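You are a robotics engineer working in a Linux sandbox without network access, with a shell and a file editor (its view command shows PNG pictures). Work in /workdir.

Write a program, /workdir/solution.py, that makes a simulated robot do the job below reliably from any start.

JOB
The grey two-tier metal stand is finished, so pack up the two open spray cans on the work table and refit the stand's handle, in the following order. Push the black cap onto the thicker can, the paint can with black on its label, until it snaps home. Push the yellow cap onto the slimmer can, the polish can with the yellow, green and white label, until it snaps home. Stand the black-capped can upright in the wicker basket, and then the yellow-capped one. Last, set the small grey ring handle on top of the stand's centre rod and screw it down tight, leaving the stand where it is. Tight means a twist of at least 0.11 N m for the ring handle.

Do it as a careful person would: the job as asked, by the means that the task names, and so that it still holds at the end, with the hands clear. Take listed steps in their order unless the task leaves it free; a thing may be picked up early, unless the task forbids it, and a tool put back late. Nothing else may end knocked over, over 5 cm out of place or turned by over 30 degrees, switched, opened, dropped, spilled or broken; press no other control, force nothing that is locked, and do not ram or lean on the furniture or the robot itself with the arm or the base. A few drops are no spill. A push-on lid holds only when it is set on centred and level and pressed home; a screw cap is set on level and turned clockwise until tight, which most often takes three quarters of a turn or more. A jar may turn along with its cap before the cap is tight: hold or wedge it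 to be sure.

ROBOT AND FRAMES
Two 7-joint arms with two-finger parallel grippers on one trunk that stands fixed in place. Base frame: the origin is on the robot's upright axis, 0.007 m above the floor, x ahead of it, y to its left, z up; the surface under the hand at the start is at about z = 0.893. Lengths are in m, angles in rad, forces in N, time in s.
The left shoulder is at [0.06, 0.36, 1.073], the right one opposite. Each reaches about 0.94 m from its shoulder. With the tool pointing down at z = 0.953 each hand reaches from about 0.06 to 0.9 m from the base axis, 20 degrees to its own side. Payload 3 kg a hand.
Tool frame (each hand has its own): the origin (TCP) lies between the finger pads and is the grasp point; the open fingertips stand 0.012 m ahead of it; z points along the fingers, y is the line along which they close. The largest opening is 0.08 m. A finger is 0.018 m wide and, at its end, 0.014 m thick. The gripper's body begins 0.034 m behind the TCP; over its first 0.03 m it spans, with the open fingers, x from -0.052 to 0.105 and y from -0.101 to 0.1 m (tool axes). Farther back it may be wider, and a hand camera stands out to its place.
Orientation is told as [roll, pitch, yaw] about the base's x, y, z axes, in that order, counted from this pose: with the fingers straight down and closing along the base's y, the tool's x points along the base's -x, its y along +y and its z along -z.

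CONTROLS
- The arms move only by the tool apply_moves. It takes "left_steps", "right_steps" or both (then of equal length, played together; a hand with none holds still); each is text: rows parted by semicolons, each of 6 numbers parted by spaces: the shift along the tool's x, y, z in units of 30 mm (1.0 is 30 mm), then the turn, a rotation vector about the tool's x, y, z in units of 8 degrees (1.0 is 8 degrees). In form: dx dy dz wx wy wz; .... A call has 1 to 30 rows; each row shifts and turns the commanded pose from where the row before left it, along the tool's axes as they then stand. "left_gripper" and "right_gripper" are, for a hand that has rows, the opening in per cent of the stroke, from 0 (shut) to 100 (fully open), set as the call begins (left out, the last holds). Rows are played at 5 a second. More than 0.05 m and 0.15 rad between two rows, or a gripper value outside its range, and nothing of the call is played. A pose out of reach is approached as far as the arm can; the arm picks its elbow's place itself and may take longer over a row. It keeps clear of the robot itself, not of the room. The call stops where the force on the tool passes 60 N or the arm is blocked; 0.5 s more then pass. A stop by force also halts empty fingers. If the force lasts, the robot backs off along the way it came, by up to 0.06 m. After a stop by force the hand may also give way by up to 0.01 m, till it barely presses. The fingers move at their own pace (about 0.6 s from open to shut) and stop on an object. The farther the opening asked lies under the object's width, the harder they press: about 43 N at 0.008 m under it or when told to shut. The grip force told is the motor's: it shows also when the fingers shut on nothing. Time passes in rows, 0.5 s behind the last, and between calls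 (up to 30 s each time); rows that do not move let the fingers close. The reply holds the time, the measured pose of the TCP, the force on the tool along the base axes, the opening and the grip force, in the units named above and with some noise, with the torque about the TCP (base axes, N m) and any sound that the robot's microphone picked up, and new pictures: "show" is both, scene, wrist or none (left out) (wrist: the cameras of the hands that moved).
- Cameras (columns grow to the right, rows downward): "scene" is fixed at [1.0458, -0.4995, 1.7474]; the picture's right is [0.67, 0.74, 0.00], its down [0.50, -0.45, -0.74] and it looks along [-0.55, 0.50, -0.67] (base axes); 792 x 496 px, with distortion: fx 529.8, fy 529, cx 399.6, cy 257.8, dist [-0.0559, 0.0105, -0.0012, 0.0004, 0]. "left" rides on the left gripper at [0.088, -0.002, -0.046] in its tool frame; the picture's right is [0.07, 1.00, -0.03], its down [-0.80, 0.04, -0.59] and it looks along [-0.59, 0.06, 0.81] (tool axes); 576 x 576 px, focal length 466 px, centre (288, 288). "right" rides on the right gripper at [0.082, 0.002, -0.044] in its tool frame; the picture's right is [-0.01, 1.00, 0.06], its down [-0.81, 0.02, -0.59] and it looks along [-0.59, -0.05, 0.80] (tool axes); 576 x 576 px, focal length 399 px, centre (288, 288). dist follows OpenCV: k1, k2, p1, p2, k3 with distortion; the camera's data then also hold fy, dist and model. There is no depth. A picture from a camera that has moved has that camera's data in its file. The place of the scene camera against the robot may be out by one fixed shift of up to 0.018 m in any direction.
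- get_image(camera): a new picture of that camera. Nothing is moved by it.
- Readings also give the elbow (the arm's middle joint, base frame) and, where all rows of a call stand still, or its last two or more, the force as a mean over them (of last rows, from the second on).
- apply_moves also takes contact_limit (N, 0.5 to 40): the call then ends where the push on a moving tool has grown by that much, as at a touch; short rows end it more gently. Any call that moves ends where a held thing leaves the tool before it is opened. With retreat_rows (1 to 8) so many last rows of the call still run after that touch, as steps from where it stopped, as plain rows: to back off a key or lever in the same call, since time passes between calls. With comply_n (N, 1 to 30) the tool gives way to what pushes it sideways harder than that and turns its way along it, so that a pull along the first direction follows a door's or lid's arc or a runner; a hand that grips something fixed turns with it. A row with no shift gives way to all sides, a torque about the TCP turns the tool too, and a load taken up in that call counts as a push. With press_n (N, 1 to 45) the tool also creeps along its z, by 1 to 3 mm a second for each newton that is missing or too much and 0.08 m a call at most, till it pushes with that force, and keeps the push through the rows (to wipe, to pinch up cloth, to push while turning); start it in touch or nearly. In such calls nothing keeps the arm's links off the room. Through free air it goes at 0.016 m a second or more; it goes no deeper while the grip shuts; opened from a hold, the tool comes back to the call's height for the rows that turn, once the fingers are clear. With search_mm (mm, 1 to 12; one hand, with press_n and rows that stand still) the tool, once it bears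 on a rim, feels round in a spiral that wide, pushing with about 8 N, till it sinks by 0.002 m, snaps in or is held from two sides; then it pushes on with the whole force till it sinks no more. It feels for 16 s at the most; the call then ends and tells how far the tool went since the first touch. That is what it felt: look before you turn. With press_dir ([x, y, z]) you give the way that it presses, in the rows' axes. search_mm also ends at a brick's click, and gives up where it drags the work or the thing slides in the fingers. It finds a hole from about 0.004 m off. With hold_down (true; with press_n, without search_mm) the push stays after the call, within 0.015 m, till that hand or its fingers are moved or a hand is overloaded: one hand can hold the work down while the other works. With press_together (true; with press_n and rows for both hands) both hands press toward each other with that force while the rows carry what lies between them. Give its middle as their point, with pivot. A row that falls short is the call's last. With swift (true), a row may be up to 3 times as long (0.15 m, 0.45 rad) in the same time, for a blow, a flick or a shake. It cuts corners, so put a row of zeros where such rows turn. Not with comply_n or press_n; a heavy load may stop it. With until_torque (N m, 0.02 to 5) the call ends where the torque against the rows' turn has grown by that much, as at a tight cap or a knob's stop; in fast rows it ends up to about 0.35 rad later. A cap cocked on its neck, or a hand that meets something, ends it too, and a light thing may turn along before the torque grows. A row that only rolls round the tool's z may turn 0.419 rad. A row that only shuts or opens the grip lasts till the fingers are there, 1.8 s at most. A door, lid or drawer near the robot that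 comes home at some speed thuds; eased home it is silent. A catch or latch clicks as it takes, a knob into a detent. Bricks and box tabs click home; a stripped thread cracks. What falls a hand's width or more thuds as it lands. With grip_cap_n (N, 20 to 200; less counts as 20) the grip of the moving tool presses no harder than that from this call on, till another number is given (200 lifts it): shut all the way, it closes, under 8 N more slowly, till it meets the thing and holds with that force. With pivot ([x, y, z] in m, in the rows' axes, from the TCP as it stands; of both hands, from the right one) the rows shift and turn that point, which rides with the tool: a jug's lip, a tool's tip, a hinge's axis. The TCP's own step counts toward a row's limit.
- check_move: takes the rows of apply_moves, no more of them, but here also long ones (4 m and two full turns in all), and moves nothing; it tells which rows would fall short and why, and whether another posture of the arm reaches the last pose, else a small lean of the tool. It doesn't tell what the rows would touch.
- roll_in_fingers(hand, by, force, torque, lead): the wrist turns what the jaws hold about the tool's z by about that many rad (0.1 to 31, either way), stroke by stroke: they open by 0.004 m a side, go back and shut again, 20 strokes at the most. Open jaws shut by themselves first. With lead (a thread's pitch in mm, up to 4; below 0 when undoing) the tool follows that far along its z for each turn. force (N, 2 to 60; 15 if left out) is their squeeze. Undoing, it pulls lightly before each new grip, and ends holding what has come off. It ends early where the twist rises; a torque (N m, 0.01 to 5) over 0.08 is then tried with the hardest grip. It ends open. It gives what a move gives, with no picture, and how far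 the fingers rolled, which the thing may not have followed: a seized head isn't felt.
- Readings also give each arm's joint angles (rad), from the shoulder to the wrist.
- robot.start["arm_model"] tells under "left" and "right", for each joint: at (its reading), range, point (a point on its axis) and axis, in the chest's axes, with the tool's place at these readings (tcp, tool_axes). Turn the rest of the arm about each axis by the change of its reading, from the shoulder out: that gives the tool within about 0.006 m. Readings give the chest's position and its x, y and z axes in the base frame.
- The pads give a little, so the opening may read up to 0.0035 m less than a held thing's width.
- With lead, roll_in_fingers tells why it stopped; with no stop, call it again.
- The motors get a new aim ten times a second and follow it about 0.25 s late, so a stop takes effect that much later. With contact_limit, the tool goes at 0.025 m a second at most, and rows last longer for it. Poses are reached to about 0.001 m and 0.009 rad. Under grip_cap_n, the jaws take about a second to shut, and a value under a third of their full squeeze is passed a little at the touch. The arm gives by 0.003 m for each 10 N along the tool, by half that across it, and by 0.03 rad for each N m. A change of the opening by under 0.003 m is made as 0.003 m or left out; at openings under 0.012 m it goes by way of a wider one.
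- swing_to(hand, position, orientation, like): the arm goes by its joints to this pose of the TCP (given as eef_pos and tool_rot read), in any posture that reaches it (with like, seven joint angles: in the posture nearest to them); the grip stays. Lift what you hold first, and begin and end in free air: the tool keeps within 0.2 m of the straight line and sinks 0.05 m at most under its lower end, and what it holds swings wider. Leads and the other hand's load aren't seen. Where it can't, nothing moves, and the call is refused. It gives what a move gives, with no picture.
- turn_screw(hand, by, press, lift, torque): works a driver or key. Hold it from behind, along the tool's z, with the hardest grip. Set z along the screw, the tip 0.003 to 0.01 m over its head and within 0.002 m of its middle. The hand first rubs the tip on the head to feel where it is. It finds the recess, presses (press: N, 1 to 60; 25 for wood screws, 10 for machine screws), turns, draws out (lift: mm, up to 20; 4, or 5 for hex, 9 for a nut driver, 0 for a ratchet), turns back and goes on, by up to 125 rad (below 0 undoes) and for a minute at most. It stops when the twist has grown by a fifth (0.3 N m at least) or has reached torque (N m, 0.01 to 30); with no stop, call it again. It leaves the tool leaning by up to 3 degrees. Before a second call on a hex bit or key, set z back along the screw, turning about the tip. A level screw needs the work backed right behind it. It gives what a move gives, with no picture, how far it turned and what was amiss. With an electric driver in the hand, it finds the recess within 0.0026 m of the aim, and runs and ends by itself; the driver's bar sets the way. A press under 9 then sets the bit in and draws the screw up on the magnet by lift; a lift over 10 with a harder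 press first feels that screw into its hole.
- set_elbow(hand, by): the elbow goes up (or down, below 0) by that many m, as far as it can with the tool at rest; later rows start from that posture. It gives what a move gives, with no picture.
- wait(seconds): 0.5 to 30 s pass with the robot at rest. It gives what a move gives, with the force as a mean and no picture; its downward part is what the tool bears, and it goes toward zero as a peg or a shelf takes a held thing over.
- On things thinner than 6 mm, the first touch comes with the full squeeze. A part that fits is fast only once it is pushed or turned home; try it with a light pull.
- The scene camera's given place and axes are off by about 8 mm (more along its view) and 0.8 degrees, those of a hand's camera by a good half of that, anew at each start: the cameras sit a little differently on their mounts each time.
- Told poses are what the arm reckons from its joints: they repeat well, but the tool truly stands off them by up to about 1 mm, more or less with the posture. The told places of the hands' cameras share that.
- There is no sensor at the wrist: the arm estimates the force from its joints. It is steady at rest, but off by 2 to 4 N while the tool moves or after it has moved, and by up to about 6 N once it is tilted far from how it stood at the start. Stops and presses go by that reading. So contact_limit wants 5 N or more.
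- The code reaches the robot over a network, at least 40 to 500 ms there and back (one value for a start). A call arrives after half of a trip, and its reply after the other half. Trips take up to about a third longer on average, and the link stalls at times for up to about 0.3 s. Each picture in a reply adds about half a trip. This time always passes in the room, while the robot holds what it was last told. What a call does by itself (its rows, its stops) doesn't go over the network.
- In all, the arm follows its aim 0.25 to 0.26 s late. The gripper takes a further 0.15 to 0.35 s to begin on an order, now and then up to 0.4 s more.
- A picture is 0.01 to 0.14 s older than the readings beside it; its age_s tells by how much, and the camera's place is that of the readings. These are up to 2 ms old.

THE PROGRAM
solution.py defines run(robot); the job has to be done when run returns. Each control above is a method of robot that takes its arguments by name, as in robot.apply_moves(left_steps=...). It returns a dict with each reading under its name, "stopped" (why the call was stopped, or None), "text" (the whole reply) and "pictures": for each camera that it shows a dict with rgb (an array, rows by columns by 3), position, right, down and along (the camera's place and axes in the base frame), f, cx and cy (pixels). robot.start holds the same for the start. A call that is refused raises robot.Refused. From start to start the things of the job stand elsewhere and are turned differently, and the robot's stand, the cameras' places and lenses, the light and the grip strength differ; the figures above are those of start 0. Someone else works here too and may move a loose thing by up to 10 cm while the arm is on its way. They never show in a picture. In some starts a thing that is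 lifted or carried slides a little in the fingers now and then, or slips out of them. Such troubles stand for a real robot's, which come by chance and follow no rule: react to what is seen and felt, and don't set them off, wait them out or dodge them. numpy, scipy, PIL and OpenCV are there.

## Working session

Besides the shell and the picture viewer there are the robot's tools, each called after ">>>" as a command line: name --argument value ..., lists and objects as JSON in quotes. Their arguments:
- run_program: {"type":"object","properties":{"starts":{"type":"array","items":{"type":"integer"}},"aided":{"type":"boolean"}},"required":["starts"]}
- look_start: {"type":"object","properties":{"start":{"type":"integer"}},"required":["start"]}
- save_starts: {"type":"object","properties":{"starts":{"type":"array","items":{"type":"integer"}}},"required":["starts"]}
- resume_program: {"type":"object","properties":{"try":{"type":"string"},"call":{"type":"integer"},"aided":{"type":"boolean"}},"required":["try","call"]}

Start 0 reads:
t: 0.0
left_eef_pos: [0.4646, 0.3041, 1.375]
left_tool_rot: [0.0, 0.0, 0.002]
left_contact_force: [0.0, 0.0, 0.0]
left_wrist_torque: [0.0, 0.0, 0.0]
left_width: 0.0801
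left_grasp_force: 0.0
left_joint angles: [0.047, -0.339, 0.066, 1.634, 0.023, 1.845, 0.117]
left_elbow: [0.033, 0.356, 1.3979]
right_eef_pos: [0.3945, -0.1133, 1.4043]
right_tool_rot: [0.0, 0.002, 0.0]
right_contact_force: [0.0, 0.0, 0.0]
right_wrist_torque: [0.0, 0.0, 0.0]
right_width: 0.0801
right_grasp_force: 0.1
right_joint angles: [0.429, -0.269, 0.155, 1.477, 0.044, 1.93, 0.595]
right_elbow: [0.05, -0.3512, 1.3991]
chest position: [0.0001, -0.0, 1.0728]
chest axes: [[1.0, 0.0004, 0.0], [-0.0004, 1.0, 0.0], [0.0, 0.0, 1.0]]
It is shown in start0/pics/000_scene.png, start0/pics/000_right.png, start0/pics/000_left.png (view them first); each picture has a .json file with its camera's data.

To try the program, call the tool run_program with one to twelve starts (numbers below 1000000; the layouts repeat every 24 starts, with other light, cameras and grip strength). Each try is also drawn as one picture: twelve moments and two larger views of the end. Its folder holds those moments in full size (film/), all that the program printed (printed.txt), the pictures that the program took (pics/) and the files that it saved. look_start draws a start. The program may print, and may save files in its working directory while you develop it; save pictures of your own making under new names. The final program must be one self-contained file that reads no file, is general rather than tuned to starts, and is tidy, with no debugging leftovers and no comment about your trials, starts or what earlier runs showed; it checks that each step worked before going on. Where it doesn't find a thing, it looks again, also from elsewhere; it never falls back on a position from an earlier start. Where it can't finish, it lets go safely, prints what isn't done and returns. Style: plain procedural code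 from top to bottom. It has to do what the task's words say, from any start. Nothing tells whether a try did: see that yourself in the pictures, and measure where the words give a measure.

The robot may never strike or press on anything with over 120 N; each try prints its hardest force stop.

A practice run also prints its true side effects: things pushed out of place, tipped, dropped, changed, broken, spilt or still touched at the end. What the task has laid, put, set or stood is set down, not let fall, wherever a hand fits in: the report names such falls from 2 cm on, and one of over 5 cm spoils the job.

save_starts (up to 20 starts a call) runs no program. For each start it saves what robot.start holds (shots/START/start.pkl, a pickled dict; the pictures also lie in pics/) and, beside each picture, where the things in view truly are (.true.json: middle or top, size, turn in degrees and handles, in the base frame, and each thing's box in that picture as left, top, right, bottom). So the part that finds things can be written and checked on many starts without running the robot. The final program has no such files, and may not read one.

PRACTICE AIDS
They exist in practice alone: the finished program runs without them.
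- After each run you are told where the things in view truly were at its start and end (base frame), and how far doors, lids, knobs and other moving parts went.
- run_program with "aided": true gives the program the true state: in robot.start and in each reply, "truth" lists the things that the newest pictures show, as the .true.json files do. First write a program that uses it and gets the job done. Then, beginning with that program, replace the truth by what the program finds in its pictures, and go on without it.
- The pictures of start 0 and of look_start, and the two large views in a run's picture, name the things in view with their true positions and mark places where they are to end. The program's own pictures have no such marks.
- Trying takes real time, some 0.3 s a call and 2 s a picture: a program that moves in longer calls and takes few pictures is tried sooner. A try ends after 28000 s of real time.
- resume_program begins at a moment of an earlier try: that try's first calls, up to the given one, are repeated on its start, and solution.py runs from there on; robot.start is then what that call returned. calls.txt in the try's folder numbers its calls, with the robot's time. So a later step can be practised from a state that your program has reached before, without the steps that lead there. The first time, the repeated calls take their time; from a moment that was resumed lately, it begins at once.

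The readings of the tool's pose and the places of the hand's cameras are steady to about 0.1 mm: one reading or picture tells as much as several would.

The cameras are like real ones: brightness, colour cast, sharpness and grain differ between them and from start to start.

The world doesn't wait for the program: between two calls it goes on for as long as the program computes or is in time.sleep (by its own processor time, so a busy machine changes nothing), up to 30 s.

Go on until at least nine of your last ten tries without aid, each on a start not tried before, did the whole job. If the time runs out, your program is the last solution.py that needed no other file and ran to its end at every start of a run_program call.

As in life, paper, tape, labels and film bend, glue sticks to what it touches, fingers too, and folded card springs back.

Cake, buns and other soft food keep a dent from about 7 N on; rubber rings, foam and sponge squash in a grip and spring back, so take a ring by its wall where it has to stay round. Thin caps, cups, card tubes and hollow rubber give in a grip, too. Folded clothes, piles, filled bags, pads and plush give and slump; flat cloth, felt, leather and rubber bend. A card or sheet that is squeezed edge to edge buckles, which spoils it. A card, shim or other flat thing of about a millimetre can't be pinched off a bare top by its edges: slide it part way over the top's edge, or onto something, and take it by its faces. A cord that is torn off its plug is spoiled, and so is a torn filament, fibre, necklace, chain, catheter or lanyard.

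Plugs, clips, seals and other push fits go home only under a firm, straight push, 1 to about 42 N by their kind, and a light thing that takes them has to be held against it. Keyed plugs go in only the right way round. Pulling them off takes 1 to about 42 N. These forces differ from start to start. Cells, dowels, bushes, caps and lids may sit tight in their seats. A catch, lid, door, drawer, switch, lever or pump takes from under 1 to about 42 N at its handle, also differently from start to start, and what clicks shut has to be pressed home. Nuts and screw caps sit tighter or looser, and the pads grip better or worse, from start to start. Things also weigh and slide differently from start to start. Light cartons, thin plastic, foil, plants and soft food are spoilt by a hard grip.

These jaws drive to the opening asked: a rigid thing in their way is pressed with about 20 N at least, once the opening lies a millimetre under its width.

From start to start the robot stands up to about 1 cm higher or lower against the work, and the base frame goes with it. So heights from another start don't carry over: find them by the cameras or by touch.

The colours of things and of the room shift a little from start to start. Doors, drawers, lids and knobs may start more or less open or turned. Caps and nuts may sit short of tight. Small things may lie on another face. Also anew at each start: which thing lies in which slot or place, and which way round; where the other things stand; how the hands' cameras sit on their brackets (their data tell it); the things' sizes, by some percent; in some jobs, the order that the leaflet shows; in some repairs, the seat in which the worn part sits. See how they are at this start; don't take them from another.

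```bash
cd /workdir; ls -laR . | head -50; cat start0/pics/*.json; nproc; free -g; python3 -c "import cv2, scipy, numpy; print(cv2.__version__, scipy.__version__, numpy.__version__)"; pip list 2>/dev/null
```

```text
.:
total 16
drwxr-xr-x  4 agent agent 4096 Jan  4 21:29 .
drwxr-xr-x 22 root  root  4096 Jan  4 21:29 ..
drwxr-xr-x  2 agent agent 4096 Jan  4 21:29 pics
drwxr-xr-x  3 agent agent 4096 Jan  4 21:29 start0

./pics:
total 8
drwxr-xr-x 2 agent agent 4096 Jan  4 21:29 .
drwxr-xr-x 4 agent agent 4096 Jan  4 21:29 ..

./start0:
total 12
drwxr-xr-x 3 agent agent 4096 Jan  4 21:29 .
drwxr-xr-x 4 agent agent 4096 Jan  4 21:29 ..
drwxr-xr-x 2 agent agent 4096 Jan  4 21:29 pics

./start0/pics:
total 1440
drwxr-xr-x 2 agent agent   4096 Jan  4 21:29 .
drwxr-xr-x 3 agent agent   4096 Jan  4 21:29 ..
-rw-r--r-- 1 agent agent    197 Jan  1  1970 000_left.json
-rw-r--r-- 1 agent agent 440470 Jan  1  1970 000_left.png
-rw-r--r-- 1 agent agent    199 Jan  1  1970 000_right.json
-rw-r--r-- 1 agent agent 439578 Jan  1  1970 000_right.png
-rw-r--r-- 1 agent agent    277 Jan  1  1970 000_scene.json
-rw-r--r-- 1 agent agent 566996 Jan  1  1970 000_scene.png
{"position": [0.3778, 0.3014, 1.4217], "right": [-0.0696, 0.9972, 0.0264], "down": [0.8044, 0.0405, 0.5928], "along": [0.5901, 0.0626, -0.805], "f": 465.6, "cx": 288.0, "cy": 288.0, "age_s": 0.041}{"position": [0.3134, -0.1111, 1.4478], "right": [0.0144, 0.9983, -0.0565], "down": [0.8059, 0.0218, 0.5916], "along": [0.5919, -0.054, -0.8042], "f": 398.8, "cx": 288.0, "cy": 288.0, "age_s": 0.015}{"position": [1.0458, -0.4995, 1.7474], "right": [0.6705, 0.7419, 0.0], "down": [0.4965, -0.4487, -0.7431], "along": [-0.5513, 0.4983, -0.6692], "f": 529.8, "cx": 399.6, "cy": 257.8, "fy": 529.0, "dist": [-0.0559, 0.0105, -0.0012, 0.0004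, 0], "model": "radial", "age_s": 0.093}2
               total        used        free      shared  buff/cache   available
Mem:               3           0           3           0           0           3
Swap:              0           0           0
4.12.0 1.16.1 2.3.5
```

View /workdir/start0/pics/000_scene.png

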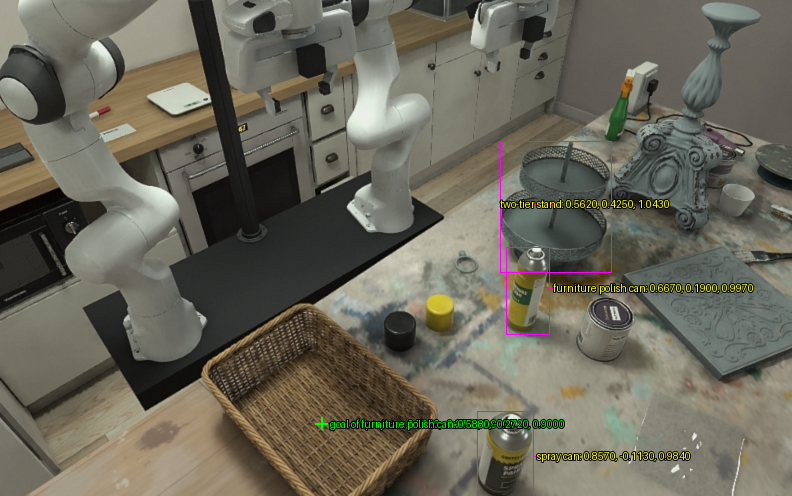

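View /workdir/start0/pics/000_right.png

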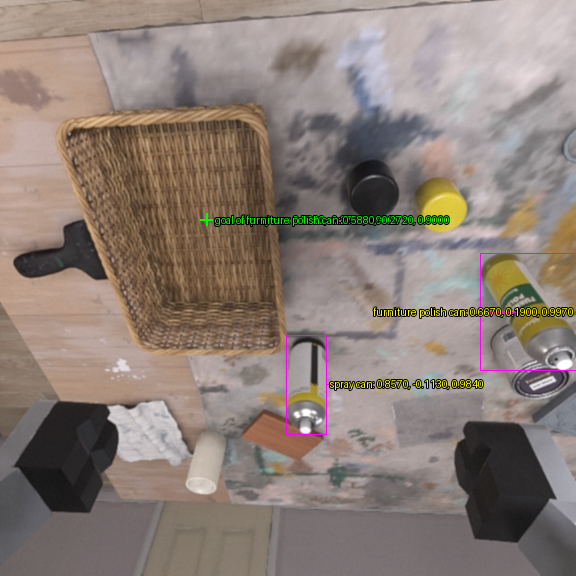

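View /workdir/start0/pics/000_left.png

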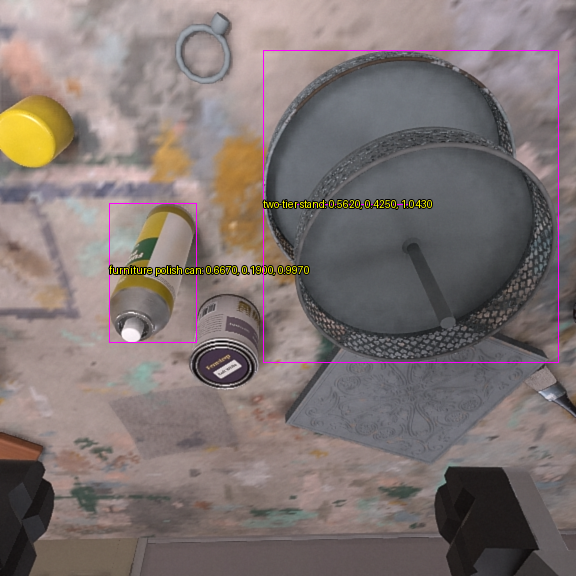

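>>> save_starts --starts '[0,1,2,3,4,5,6,7,8,9,10,11]'

```text
shots/0: start.pkl, pics/000_scene.true.json, pics/000_right.true.json, pics/000_left.true.json
shots/1: start.pkl, pics/000_scene.true.json, pics/000_right.true.json, pics/000_left.true.json
shots/2: start.pkl, pics/000_scene.true.json, pics/000_right.true.json, pics/000_left.true.json
shots/3: start.pkl, pics/000_scene.true.json, pics/000_right.true.json, pics/000_left.true.json
shots/4: start.pkl, pics/000_scene.true.json, pics/000_right.true.json, pics/000_left.true.json
shots/5: start.pkl, pics/000_scene.true.json, pics/000_right.true.json, pics/000_left.true.json
shots/6: start.pkl, pics/000_scene.true.json, pics/000_right.true.json, pics/000_left.true.json
shots/7: start.pkl, pics/000_scene.true.json, pics/000_right.true.json, pics/000_left.true.json
shots/8: start.pkl, pics/000_scene.true.json, pics/000_right.true.json, pics/000_left.true.json
shots/9: start.pkl, pics/000_scene.true.json, pics/000_right.true.json, pics/000_left.true.json
shots/10: start.pkl, pics/000_scene.true.json, pics/000_right.true.json, pics/000_left.true.json
shots/11: start.pkl, pics/000_scene.true.json, pics/000_right.true.json, pics/000_left.true.json
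```

```bash
cd /workdir; ls -R shots/0; for f in shots/0/pics/*.true.json; do echo $f; cat $f; echo; done; python3 -c "
import pickle
s=pickle.load(open('shots/0/start.pkl','rb'))
for k,v in s.items():
    if k=='pictures':
        for c,p in v.items(): print(c,{a:(b if a!='rgb' else (b.shape,b.dtype)) for a,b in p.items()})
    else: print(k,repr(v))
"
```

```text
shots/0:
pics
start.pkl

shots/0/pics:
000_left.json
000_left.png
000_left.true.json
000_right.json
000_right.png
000_right.true.json
000_scene.json
000_scene.png
000_scene.true.json
shots/0/pics/000_left.true.json
{"time_s": 0.0, "things": [{"name": "spray can", "centre": [0.857, -0.113, 0.984], "size": [0.067, 0.067, 0.183], "yaw": 69.0, "tilt": 0, "foot_top_z": [0.893, 1.075]}, {"name": "furniture polish can", "centre": [0.667, 0.19, 0.997], "size": [0.061, 0.061, 0.208], "yaw": -24.0, "tilt": 0, "foot_top_z": [0.893, 1.101], "box": [109, 203, 196, 342]}, {"name": "wicker basket", "top": [0.588, -0.272, 0.9], "size": [0.302, 0.187], "yaw": -177.0}, {"name": "two-tier stand", "centre": [0.562, 0.425, 1.043], "size": [0.242, 0.242, 0.3], "yaw": 105.0, "tilt": 0, "foot_top_z": [0.893, 1.193], "box": [263, 50, 558, 362]}]}
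shots/0/pics/000_right.true.json
{"time_s": 0.0, "things": [{"name": "spray can", "centre": [0.857, -0.113, 0.984], "size": [0.067, 0.067, 0.183], "yaw": 69.0, "tilt": 0, "foot_top_z": [0.893, 1.075], "box": [286, 335, 326, 434]}, {"name": "furniture polish can", "centre": [0.667, 0.19, 0.997], "size": [0.061, 0.061, 0.208], "yaw": -24.0, "tilt": 0, "foot_top_z": [0.893, 1.101], "box": [480, 253, 576, 370]}, {"name": "wicker basket", "top": [0.588, -0.272, 0.9], "size": [0.302, 0.187], "yaw": -177.0}, {"name": "two-tier stand", "centre": [0.562, 0.425, 1.043], "size": [0.242, 0.242, 0.3], "yaw": 105.0, "tilt": 0, "foot_top_z": [0.893, 1.193]}]}
shots/0/pics/000_scene.true.json
{"time_s": 0.0, "things": [{"name": "spray can", "centre": [0.857, -0.113, 0.984], "size": [0.067, 0.067, 0.183], "yaw": 69.0, "tilt": 0, "foot_top_z": [0.893, 1.075], "box": [477, 411, 533, 498]}, {"name": "furniture polish can", "centre": [0.667, 0.19, 0.997], "size": [0.061, 0.061, 0.208], "yaw": -24.0, "tilt": 0, "foot_top_z": [0.893, 1.101], "box": [506, 247, 549, 334]}, {"name": "wicker basket", "top": [0.588, -0.272, 0.9], "size": [0.302, 0.187], "yaw": -177.0}, {"name": "two-tier stand", "centre": [0.562, 0.425, 1.043], "size": [0.242, 0.242, 0.3], "yaw": 105.0, "tilt": 0, "foot_top_z": [0.893, 1.193], "box": [500, 141, 611, 272]}]}
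stopped None
text 't: 0.0\nleft_eef_pos: [0.4646, 0.3041, 1.375]\nleft_tool_rot: [0.0, 0.0, 0.002]\nleft_contact_force: [0.0, 0.0, 0.0]\nleft_wrist_torque: [0.0, 0.0, 0.0]\nleft_width: 0.0801\nleft_grasp_force: 0.0\nleft_joint angles: [0.047, -0.339, 0.066, 1.634, 0.023, 1.845, 0.117]\nleft_elbow: [0.033, 0.356, 1.3979]\nright_eef_pos: [0.3945, -0.1133, 1.4043]\nright_tool_rot: [0.0, 0.002, 0.0]\nright_contact_force: [0.0, 0.0, 0.0]\nright_wrist_torque: [0.0, 0.0, 0.0]\nright_width: 0.0801\nright_grasp_force: 0.1\nright_joint angles: [0.429, -0.269, 0.155, 1.477, 0.044, 1.93, 0.595]\nright_elbow: [0.05, -0.3512, 1.3991]\nchest position: [0.0001, -0.0, 1.0728]\nchest axes: [[1.0, 0.0004, 0.0], [-0.0004, 1.0, 0.0], [0.0, 0.0, 1.0]]'
t 0.0
left_eef_pos [0.4646, 0.3041, 1.375]
left_tool_rot [0.0, 0.0, 0.002]
left_contact_force [0.0, 0.0, 0.0]
left_wrist_torque [0.0, 0.0, 0.0]
left_width 0.0801
left_grasp_force 0.0
left_joint angles [0.047, -0.339, 0.066, 1.634, 0.023, 1.845, 0.117]
left_elbow [0.033, 0.356, 1.3979]
right_eef_pos [0.3945, -0.1133, 1.4043]
right_tool_rot [0.0, 0.002, 0.0]
right_contact_force [0.0, 0.0, 0.0]
right_wrist_torque [0.0, 0.0, 0.0]
right_width 0.0801
right_grasp_force 0.1
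right_joint angles [0.429, -0.269, 0.155, 1.477, 0.044, 1.93, 0.595]
right_elbow [0.05, -0.3512, 1.3991]
chest position [0.0001, -0.0, 1.0728]
chest axes [[1.0, 0.0004, 0.0], [-0.0004, 1.0, 0.0], [0.0, 0.0, 1.0]]
scene {'position': array([ 1.0458, -0.4995,  1.7474]), 'right': array([0.6705, 0.7419, 0.    ]), 'down': array([ 0.4965, -0.4487, -0.7431]), 'along': array([-0.5513,  0.4983, -0.6692]), 'f': 529.8, 'cx': 399.6, 'cy': 257.8, 'fy': 529.0, 'dist': array([-0.0559,  0.0105, -0.0012,  0.0004,  0.    ]), 'model': 'radial', 'age_s': 0.093, 'rgb': ((496, 792, 3), dtype('uint8'))}
right {'position': array([ 0.3134, -0.1111,  1.4478]), 'right': array([ 0.0144,  0.9983, -0.0565]), 'down': array([0.8059, 0.0218, 0.5916]), 'along': array([ 0.5919, -0.054 , -0.8042]), 'f': 398.8, 'cx': 288.0, 'cy': 288.0, 'age_s': 0.015, 'rgb': ((576, 576, 3), dtype('uint8'))}
left {'position': array([0.3778, 0.3014, 1.4217]), 'right': array([-0.0696,  0.9972,  0.0264]), 'down': array([0.8044, 0.0405, 0.5928]), 'along': array([ 0.5901,  0.0626, -0.805 ]), 'f': 465.6, 'cx': 288.0, 'cy': 288.0, 'age_s': 0.041, 'rgb': ((576, 576, 3), dtype('uint8'))}
arm_model {'left': {'at': [0.04765, -0.33807, 0.06545, 1.63328, 0.02286, 1.84516, 0.11606], 'range': [[-2.86234, 2.86234], [-1.72788, 1.72788], [-2.86234, 2.86234], [0.10472, 3.03687], [-2.86234, 2.86234], [-0.57596, 3.12414], [-3.64774, 2.07694]], 'point': [[0.06, 0.36, 0.0], [0.06, 0.36, 0.0], [-0.0447, 0.365, 0.2981], [0.0326, 0.3559, 0.3254], [0.3773, 0.314, 0.509], [0.3773, 0.314, 0.509], [0.4648, 0.3038, 0.402]], 'axis': [[0.0, 0.0, -1.0], [0.0476, 0.9989, 0.0], [0.3312, -0.0158, -0.9434], [0.1091, 0.9938, 0.0217], [-0.9561, 0.1109, -0.2713], [0.1153, 0.9933, -0.0003], [-0.0003, 0.0003, 1.0]], 'slides': [False, False, False, False, False, False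, False], 'tcp': [0.4648, 0.3038, 0.302], 'tool_axes': [[-1.0, -0.0006, -0.0003], [-0.0006, 1.0, -0.0003], [0.0003, -0.0003, -1.0]]}, 'right': {'at': [0.42935, -0.26878, 0.15481, 1.47725, 0.04451, 1.93051, 0.59446], 'range': [[-2.86234, 2.86234], [-1.72788, 1.72788], [-2.86234, 2.86234], [0.10472, 3.03687], [-2.86234, 2.86234], [-0.57596, 3.12414], [-3.64774, 2.07694]], 'point': [[0.06, -0.36, 0.0], [0.06, -0.36, 0.0], [-0.0163, -0.3949, 0.3046], [0.0498, -0.3507, 0.3263], [0.3217, -0.1626, 0.5384], [0.3217, -0.1626, 0.5384], [0.3945, -0.1133, 0.4313]], 'axis': [[0.0, 0.0, 1.0], [-0.4162, 0.9093, 0.0], [-0.2415, -0.1106, 0.9641], [-0.5465, 0.8365, -0.041], [0.7758, 0.5241, 0.3513], [-0.5599, 0.8285, 0.0006], [-0.0009, 0.0001, -1.0]], 'slides': [False, False, False, False, False, False, False], 'tcp': [0.3945, -0.1133, 0.3313], 'tool_axes': [[-1.0, 0.0002, 0.0009], [0.0002, 1.0, 0.0001], [-0.0009, 0.0001, -1.0]]}}
```

>>> save_starts --starts '[12,13,14,15,16,17,18,19,20,21,22,23]'

```text
shots/12: start.pkl, pics/000_scene.true.json, pics/000_right.true.json, pics/000_left.true.json
shots/13: start.pkl, pics/000_scene.true.json, pics/000_right.true.json, pics/000_left.true.json
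shots/14: start.pkl, pics/000_scene.true.json, pics/000_right.true.json, pics/000_left.true.json
shots/15: start.pkl, pics/000_scene.true.json, pics/000_right.true.json, pics/000_left.true.json
shots/16: start.pkl, pics/000_scene.true.json, pics/000_right.true.json, pics/000_left.true.json
shots/17: start.pkl, pics/000_scene.true.json, pics/000_right.true.json, pics/000_left.true.json
shots/18: start.pkl, pics/000_scene.true.json, pics/000_right.true.json, pics/000_left.true.json
shots/19: start.pkl, pics/000_scene.true.json, pics/000_right.true.json, pics/000_left.true.json
shots/20: start.pkl, pics/000_scene.true.json, pics/000_right.true.json, pics/000_left.true.json
shots/21: start.pkl, pics/000_scene.true.json, pics/000_right.true.json, pics/000_left.true.json
shots/22: start.pkl, pics/000_scene.true.json, pics/000_right.true.json, pics/000_left.true.json
shots/23: start.pkl, pics/000_scene.true.json, pics/000_right.true.json, pics/000_left.true.json
```

```bash
cd /workdir; mkdir -p dev tmp; cat > dev/mont.py <<'E'
import sys, cv2, numpy as np
def mont(files, out, cols, scale=1.0):
    ims=[cv2.imread(f) if isinstance(f,str) else f for f in files]
    ims=[cv2.resize(i,None,fx=scale,fy=scale,interpolation=cv2.INTER_AREA if scale<1 else cv2.INTER_CUBIC) if scale!=1 else i for i in ims]
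    h=max(i.shape[0] for i in ims); w=max(i.shape[1] for i in ims)
    rows=(len(ims)+cols-1)//cols
    M=np.zeros((rows*h,cols*w,3),np.uint8)
    for k,i in enumerate(ims):
        M[k//cols*h:k//cols*h+i.shape[0],k%cols*w:k%cols*w+i.shape[1]]=i
    cv2.imwrite(out,M)
if __name__=='__main__':
    mont(sys.argv[4:],sys.argv[1],int(sys.argv[2]),float(sys.argv[3]))
E
for k in 0 1 2 3; do python3 dev/mont.py tmp/m$k.png 2 1 $(for i in 0 1 2 3 4 5; do echo shots/$((k*6+i))/pics/000_scene.png; done); done
python3 -c "
import json,pickle
for i in range(24):
    t=json.load(open(f'shots/{i}/pics/000_scene.true.json'))['things']
    s=pickle.load(open(f'shots/{i}/start.pkl','rb'))
    print(i,s['left_eef_pos'],s['right_eef_pos'],s['pictures']['scene']['position'],s['pictures']['left']['f'],s['pictures']['right']['f'])
    for x in t: print('    ',x['name'],x.get('centre',x.get('top')),x['size'],x['yaw'],x.get('foot_top_z'))
"
```

```text
0 [0.4646, 0.3041, 1.375] [0.3945, -0.1133, 1.4043] [ 1.0458 -0.4995  1.7474] 465.6 398.8
     spray can [0.857, -0.113, 0.984] [0.067, 0.067, 0.183] 69.0 [0.893, 1.075]
     furniture polish can [0.667, 0.19, 0.997] [0.061, 0.061, 0.208] -24.0 [0.893, 1.101]
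     wicker basket [0.588, -0.272, 0.9] [0.302, 0.187] -177.0 None
     two-tier stand [0.562, 0.425, 1.043] [0.242, 0.242, 0.3] 105.0 [0.893, 1.193]
1 [0.3679, 0.1817, 1.4408] [0.493, -0.2167, 1.3694] [0.7892 0.8207 1.9004] 456.8 385.0
     spray can [0.891, 0.033, 0.994] [0.068, 0.068, 0.183] 164.0 [0.902, 1.085]
     furniture polish can [0.772, 0.085, 0.994] [0.054, 0.054, 0.183] -106.0 [0.902, 1.085]
     wicker basket [0.764, -0.519, 0.93] [0.324, 0.205] 76.0 None
     two-tier stand [0.496, 0.433, 1.052] [0.242, 0.242, 0.3] 179.0 [0.902, 1.202]
2 [0.4901, 0.1745, 1.3649] [0.4611, -0.3092, 1.3455] [ 0.4661 -1.0169  1.7769] 383.5 408.1
     spray can [0.906, -0.229, 1.0] [0.069, 0.069, 0.187] -53.0 [0.907, 1.094]
     furniture polish can [0.891, -0.093, 1.006] [0.058, 0.058, 0.199] 41.0 [0.907, 1.106]
     wicker basket [0.647, -0.559, 0.935] [0.316, 0.206] 64.0 None
     two-tier stand [0.648, 0.356, 1.057] [0.242, 0.242, 0.3] 100.0 [0.907, 1.207]
3 [0.4531, 0.173, 1.4033] [0.5224, -0.2242, 1.3578] [ 0.8454 -0.767   1.6707] 463.7 414.1
     spray can [0.934, -0.139, 0.989] [0.064, 0.064, 0.174] -108.0 [0.902, 1.076]
     furniture polish can [0.799, -0.046, 1.002] [0.059, 0.059, 0.201] 140.0 [0.902, 1.102]
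     wicker basket [0.545, -0.357, 0.91] [0.309, 0.18] 174.0 None
     two-tier stand [0.608, 0.356, 1.052] [0.242, 0.242, 0.3] -91.0 [0.902, 1.202]
     wicker basket [0.545, -0.357, 0.965] [0.368, 0.234, 0.126] 174.0 [0.902, 1.028]
     lid [0.517, -0.111, 0.927] [0.064, 0.064, 0.05] 138.0 [0.902, 0.952]
4 [0.4402, 0.2043, 1.4078] [0.4653, -0.1365, 1.3338] [ 0.7379 -0.7796  1.6529] 462.8 485.8
     spray can [0.903, -0.186, 0.979] [0.065, 0.065, 0.177] 159.0 [0.89, 1.067]
     furniture polish can [0.787, 0.168, 0.981] [0.053, 0.053, 0.181] -68.0 [0.89, 1.071]
     wicker basket [0.626, -0.322, 0.899] [0.309, 0.189] -179.0 None
     two-tier stand [0.72, 0.414, 1.04] [0.242, 0.242, 0.3] 176.0 [0.89, 1.19]
     lid [0.575, -0.104, 0.916] [0.065, 0.065, 0.051] 84.0 [0.89, 0.941]
5 [0.4862, 0.248, 1.387] [0.3826, -0.1493, 1.4294] [ 1.3517 -0.8557  2.1511] 458.5 456.2
     spray can [0.673, 0.03, 0.977] [0.062, 0.062, 0.167] -156.0 [0.893, 1.06]
     furniture polish can [0.837, 0.019, 0.996] [0.06, 0.06, 0.206] 167.0 [0.893, 1.099]
     wicker basket [0.718, -0.553, 0.92] [0.285, 0.207] 94.0 None
     two-tier stand [0.499, 0.38, 1.043] [0.242, 0.242, 0.3] -175.0 [0.893, 1.193]
6 [0.3619, 0.1948, 1.4404] [0.5734, -0.3597, 1.307] [ 1.0886 -0.2075  1.9736] 466.3 399.2
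     spray can [0.875, -0.064, 1.001] [0.071, 0.071, 0.192] 116.0 [0.905, 1.097]
     furniture polish can [0.658, 0.17, 1.01] [0.062, 0.062, 0.21] 60.0 [0.905, 1.115]
     wicker basket [0.609, -0.327, 0.913] [0.287, 0.178] -174.0 None
     two-tier stand [0.445, 0.38, 1.055] [0.242, 0.242, 0.3] 168.0 [0.905, 1.205]
     wicker basket [0.609, -0.327, 0.971] [0.343, 0.231, 0.133] -174.0 [0.905, 1.038]
     plastic scraper [0.63, -0.571, 0.918] [0.158, 0.112, 0.027] 104.0 [0.904, 0.933]
     lid [0.529, -0.112, 0.933] [0.071, 0.071, 0.055] 91.0 [0.905, 0.96]
7 [0.3804, 0.1529, 1.4237] [0.4518, -0.1772, 1.3982] [ 0.888  -0.7075  1.6176] 392.9 455.4
     spray can [0.874, -0.1, 0.99] [0.067, 0.067, 0.182] 86.0 [0.899, 1.081]
     furniture polish can [0.647, 0.089, 0.996] [0.057, 0.057, 0.194] -38.0 [0.899, 1.094]
     wicker basket [0.539, -0.306, 0.907] [0.303, 0.179] -175.0 None
     two-tier stand [0.578, 0.265, 1.049] [0.242, 0.242, 0.3] -84.0 [0.899, 1.199]
8 [0.3731, 0.1731, 1.429] [0.3874, -0.1358, 1.4218] [0.3635 0.6655 2.0083] 446.5 423.8
     spray can [0.748, -0.087, 0.989] [0.062, 0.062, 0.167] 13.0 [0.905, 1.072]
     furniture polish can [0.86, 0.019, 1.005] [0.058, 0.058, 0.199] -81.0 [0.905, 1.104]
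     wicker basket [0.68, -0.476, 0.933] [0.326, 0.204] 103.0 None
     two-tier stand [0.557, 0.446, 1.055] [0.242, 0.242, 0.3] 10.0 [0.905, 1.205]
9 [0.4373, 0.2101, 1.4018] [0.4919, -0.1957, 1.3915] [1.1381 0.7184 1.6821] 413.4 382.7
     spray can [0.719, -0.046, 0.987] [0.066, 0.066, 0.179] -61.0 [0.897, 1.076]
     furniture polish can [0.877, -0.024, 0.992] [0.055, 0.055, 0.188] 141.0 [0.897, 1.086]
     wicker basket [0.705, -0.486, 0.925] [0.309, 0.203] 72.0 None
     two-tier stand [0.468, 0.389, 1.047] [0.242, 0.242, 0.3] -176.0 [0.897, 1.197]
10 [0.3914, 0.123, 1.4044] [0.3839, -0.1446, 1.4136] [ 0.8946 -0.7273  1.6791] 458.1 406.3
     spray can [0.961, -0.26, 1.004] [0.069, 0.069, 0.188] 100.0 [0.91, 1.098]
     furniture polish can [0.936, -0.027, 1.015] [0.062, 0.062, 0.21] 84.0 [0.91, 1.12]
     wicker basket [0.679, -0.32, 0.917] [0.29, 0.179] -174.0 None
     two-tier stand [0.699, 0.31, 1.06] [0.242, 0.242, 0.3] -168.0 [0.91, 1.21]
11 [0.5184, 0.2075, 1.3609] [0.4539, -0.1694, 1.3693] [1.0348 0.6844 1.8806] 469.8 411.8
     spray can [0.688, -0.026, 0.988] [0.063, 0.063, 0.171] -14.0 [0.902, 1.073]
     furniture polish can [0.93, 0.052, 1.002] [0.058, 0.058, 0.198] -57.0 [0.902, 1.101]
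     wicker basket [0.713, -0.489, 0.929] [0.31, 0.202] 76.0 None
     two-tier stand [0.652, 0.438, 1.052] [0.242, 0.242, 0.3] 101.0 [0.902, 1.202]
     lid [0.561, 0.152, 0.929] [0.058, 0.058, 0.053] 100.0 [0.902, 0.955]
12 [0.4712, 0.113, 1.3515] [0.5386, -0.3599, 1.3454] [1.0997 0.1168 1.9821] 477.3 434.5
     spray can [0.881, -0.223, 0.976] [0.063, 0.063, 0.17] 12.0 [0.891, 1.06]
     furniture polish can [0.687, 0.069, 0.989] [0.058, 0.058, 0.197] 179.0 [0.891, 1.088]
     wicker basket [0.58, -0.587, 0.916] [0.287, 0.194] 72.0 None
     two-tier stand [0.687, 0.245, 1.041] [0.242, 0.242, 0.3] -9.0 [0.891, 1.191]
     lid [0.475, 0.039, 0.917] [0.058, 0.058, 0.052] 97.0 [0.891, 0.943]
13 [0.5032, 0.2196, 1.3643] [0.3973, -0.1045, 1.3906] [ 0.8647 -0.8458  1.9229] 455.4 448.8
     spray can [0.896, 0.043, 0.992] [0.071, 0.071, 0.193] -4.0 [0.895, 1.088]
     furniture polish can [0.711, 0.104, 0.992] [0.056, 0.056, 0.192] -115.0 [0.895, 1.088]
     wicker basket [0.647, -0.562, 0.922] [0.289, 0.198] 77.0 None
     two-tier stand [0.632, 0.359, 1.045] [0.242, 0.242, 0.3] -2.0 [0.895, 1.195]
14 [0.3879, 0.1331, 1.404] [0.424, -0.2367, 1.4373] [ 1.2689 -1.0861  2.0993] 483.7 435.2
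     spray can [0.972, -0.248, 0.986] [0.066, 0.066, 0.178] -48.0 [0.897, 1.075]
     furniture polish can [0.809, 0.014, 0.997] [0.059, 0.059, 0.2] 105.0 [0.897, 1.097]
     wicker basket [0.619, -0.652, 0.924] [0.287, 0.2] 86.0 None
     two-tier stand [0.643, 0.297, 1.047] [0.242, 0.242, 0.3] -5.0 [0.897, 1.197]
15 [0.5293, 0.2712, 1.3734] [0.3733, -0.1709, 1.4314] [ 1.0107 -0.4507  1.8857] 481.9 432.8
     spray can [0.596, -0.018, 0.98] [0.065, 0.065, 0.177] 128.0 [0.892, 1.069]
     furniture polish can [0.835, 0.024, 0.996] [0.061, 0.061, 0.208] -20.0 [0.892, 1.1]
     wicker basket [0.548, -0.359, 0.901] [0.298, 0.182] 179.0 None
     two-tier stand [0.532, 0.328, 1.042] [0.242, 0.242, 0.3] 90.0 [0.892, 1.192]
16 [0.4612, 0.1514, 1.3367] [0.4323, -0.2212, 1.4303] [ 0.9483 -0.6358  1.8696] 449.0 408.1
     spray can [0.865, -0.4, 0.989] [0.065, 0.065, 0.175] 24.0 [0.902, 1.077]
     furniture polish can [0.89, -0.173, 0.998] [0.056, 0.056, 0.192] -63.0 [0.902, 1.094]
     wicker basket [0.6, -0.398, 0.91] [0.285, 0.186] 173.0 None
     two-tier stand [0.628, 0.316, 1.052] [0.242, 0.242, 0.3] 9.0 [0.902, 1.202]
     ring handle [0.582, 0.125, 0.908] [0.057, 0.016, 0.07] 83.0 [0.896, 0.919]
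17 [0.4349, 0.2144, 1.4197] [0.5308, -0.2461, 1.3614] [ 1.0856 -0.5937  1.7628] 418.1 438.5
     spray can [0.778, -0.07, 0.99] [0.07, 0.07, 0.189] 27.0 [0.895, 1.085]
     furniture polish can [0.876, -0.051, 0.989] [0.055, 0.055, 0.187] -123.0 [0.895, 1.082]
     wicker basket [0.604, -0.358, 0.903] [0.309, 0.18] 177.0 None
     two-tier stand [0.529, 0.373, 1.045] [0.242, 0.242, 0.3] -179.0 [0.895, 1.195]
     wicker basket [0.604, -0.358, 0.961] [0.369, 0.234, 0.131] 177.0 [0.895, 1.026]
18 [0.4494, 0.1821, 1.413] [0.4894, -0.2994, 1.3355] [ 1.1796 -0.7892  1.7898] 441.9 411.3
     spray can [0.616, -0.03, 0.981] [0.063, 0.063, 0.172] 170.0 [0.895, 1.067]
     furniture polish can [0.896, -0.127, 0.994] [0.058, 0.058, 0.198] 82.0 [0.895, 1.093]
     wicker basket [0.603, -0.575, 0.921] [0.318, 0.197] 95.0 None
     two-tier stand [0.591, 0.302, 1.045] [0.242, 0.242, 0.3] 98.0 [0.895, 1.195]
     lid [0.512, -0.163, 0.92] [0.063, 0.063, 0.05] 85.0 [0.895, 0.945]
19 [0.4555, 0.1672, 1.3914] [0.463, -0.1445, 1.3907] [0.7368 0.6365 1.9145] 432.1 476.3
     spray can [0.861, -0.071, 0.991] [0.066, 0.066, 0.18] -73.0 [0.901, 1.081]
     furniture polish can [0.641, -0.046, 1.0] [0.058, 0.058, 0.198] -175.0 [0.901, 1.099]
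     wicker basket [0.555, -0.305, 0.909] [0.301, 0.191] -179.0 None
     two-tier stand [0.473, 0.412, 1.051] [0.242, 0.242, 0.3] -87.0 [0.901, 1.201]
20 [0.3737, 0.1704, 1.4296] [0.4573, -0.1625, 1.3847] [0.7575 0.6354 1.9264] 438.5 415.0
     spray can [0.795, -0.013, 0.983] [0.068, 0.068, 0.183] 10.0 [0.891, 1.074]
     furniture polish can [0.642, -0.128, 0.995] [0.061, 0.061, 0.208] 53.0 [0.891, 1.099]
     wicker basket [0.583, -0.333, 0.899] [0.322, 0.191] -176.0 None
     two-tier stand [0.588, 0.379, 1.041] [0.242, 0.242, 0.3] -3.0 [0.891, 1.191]
21 [0.4551, 0.1686, 1.3689] [0.4399, -0.2045, 1.3624] [ 1.0444 -0.6401  1.7572] 393.7 421.2
     spray can [0.896, -0.17, 0.996] [0.065, 0.065, 0.177] 133.0 [0.907, 1.085]
     furniture polish can [0.774, -0.253, 0.998] [0.053, 0.053, 0.181] -34.0 [0.907, 1.089]
     wicker basket [0.554, -0.427, 0.915] [0.298, 0.189] 176.0 None
     two-tier stand [0.583, 0.293, 1.057] [0.242, 0.242, 0.3] -7.0 [0.907, 1.207]
     lid [0.526, -0.184, 0.933] [0.065, 0.065, 0.051] 137.0 [0.907, 0.959]
22 [0.4629, 0.1449, 1.372] [0.5011, -0.2953, 1.3913] [ 0.9876 -0.7151  1.6536] 423.1 475.5
     spray can [0.7, -0.179, 0.989] [0.061, 0.061, 0.166] -88.0 [0.906, 1.072]
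     furniture polish can [0.742, -0.078, 1.005] [0.058, 0.058, 0.198] 2.0 [0.906, 1.105]
     wicker basket [0.559, -0.38, 0.914] [0.303, 0.187] 176.0 None
     two-tier stand [0.613, 0.339, 1.056] [0.242, 0.242, 0.3] 3.0 [0.906, 1.206]
23 [0.3701, 0.1777, 1.4356] [0.3921, -0.1193, 1.3996] [ 0.4528 -0.957   1.8326] 421.0 463.0
     spray can [0.833, -0.074, 0.997] [0.068, 0.068, 0.184] 140.0 [0.905, 1.09]
     furniture polish can [0.624, 0.134, 1.002] [0.057, 0.057, 0.194] 23.0 [0.905, 1.1]
     wicker basket [0.672, -0.491, 0.93] [0.282, 0.194] 77.0 None
     two-tier stand [0.563, 0.419, 1.055] [0.242, 0.242, 0.3] 97.0 [0.905, 1.205]
```

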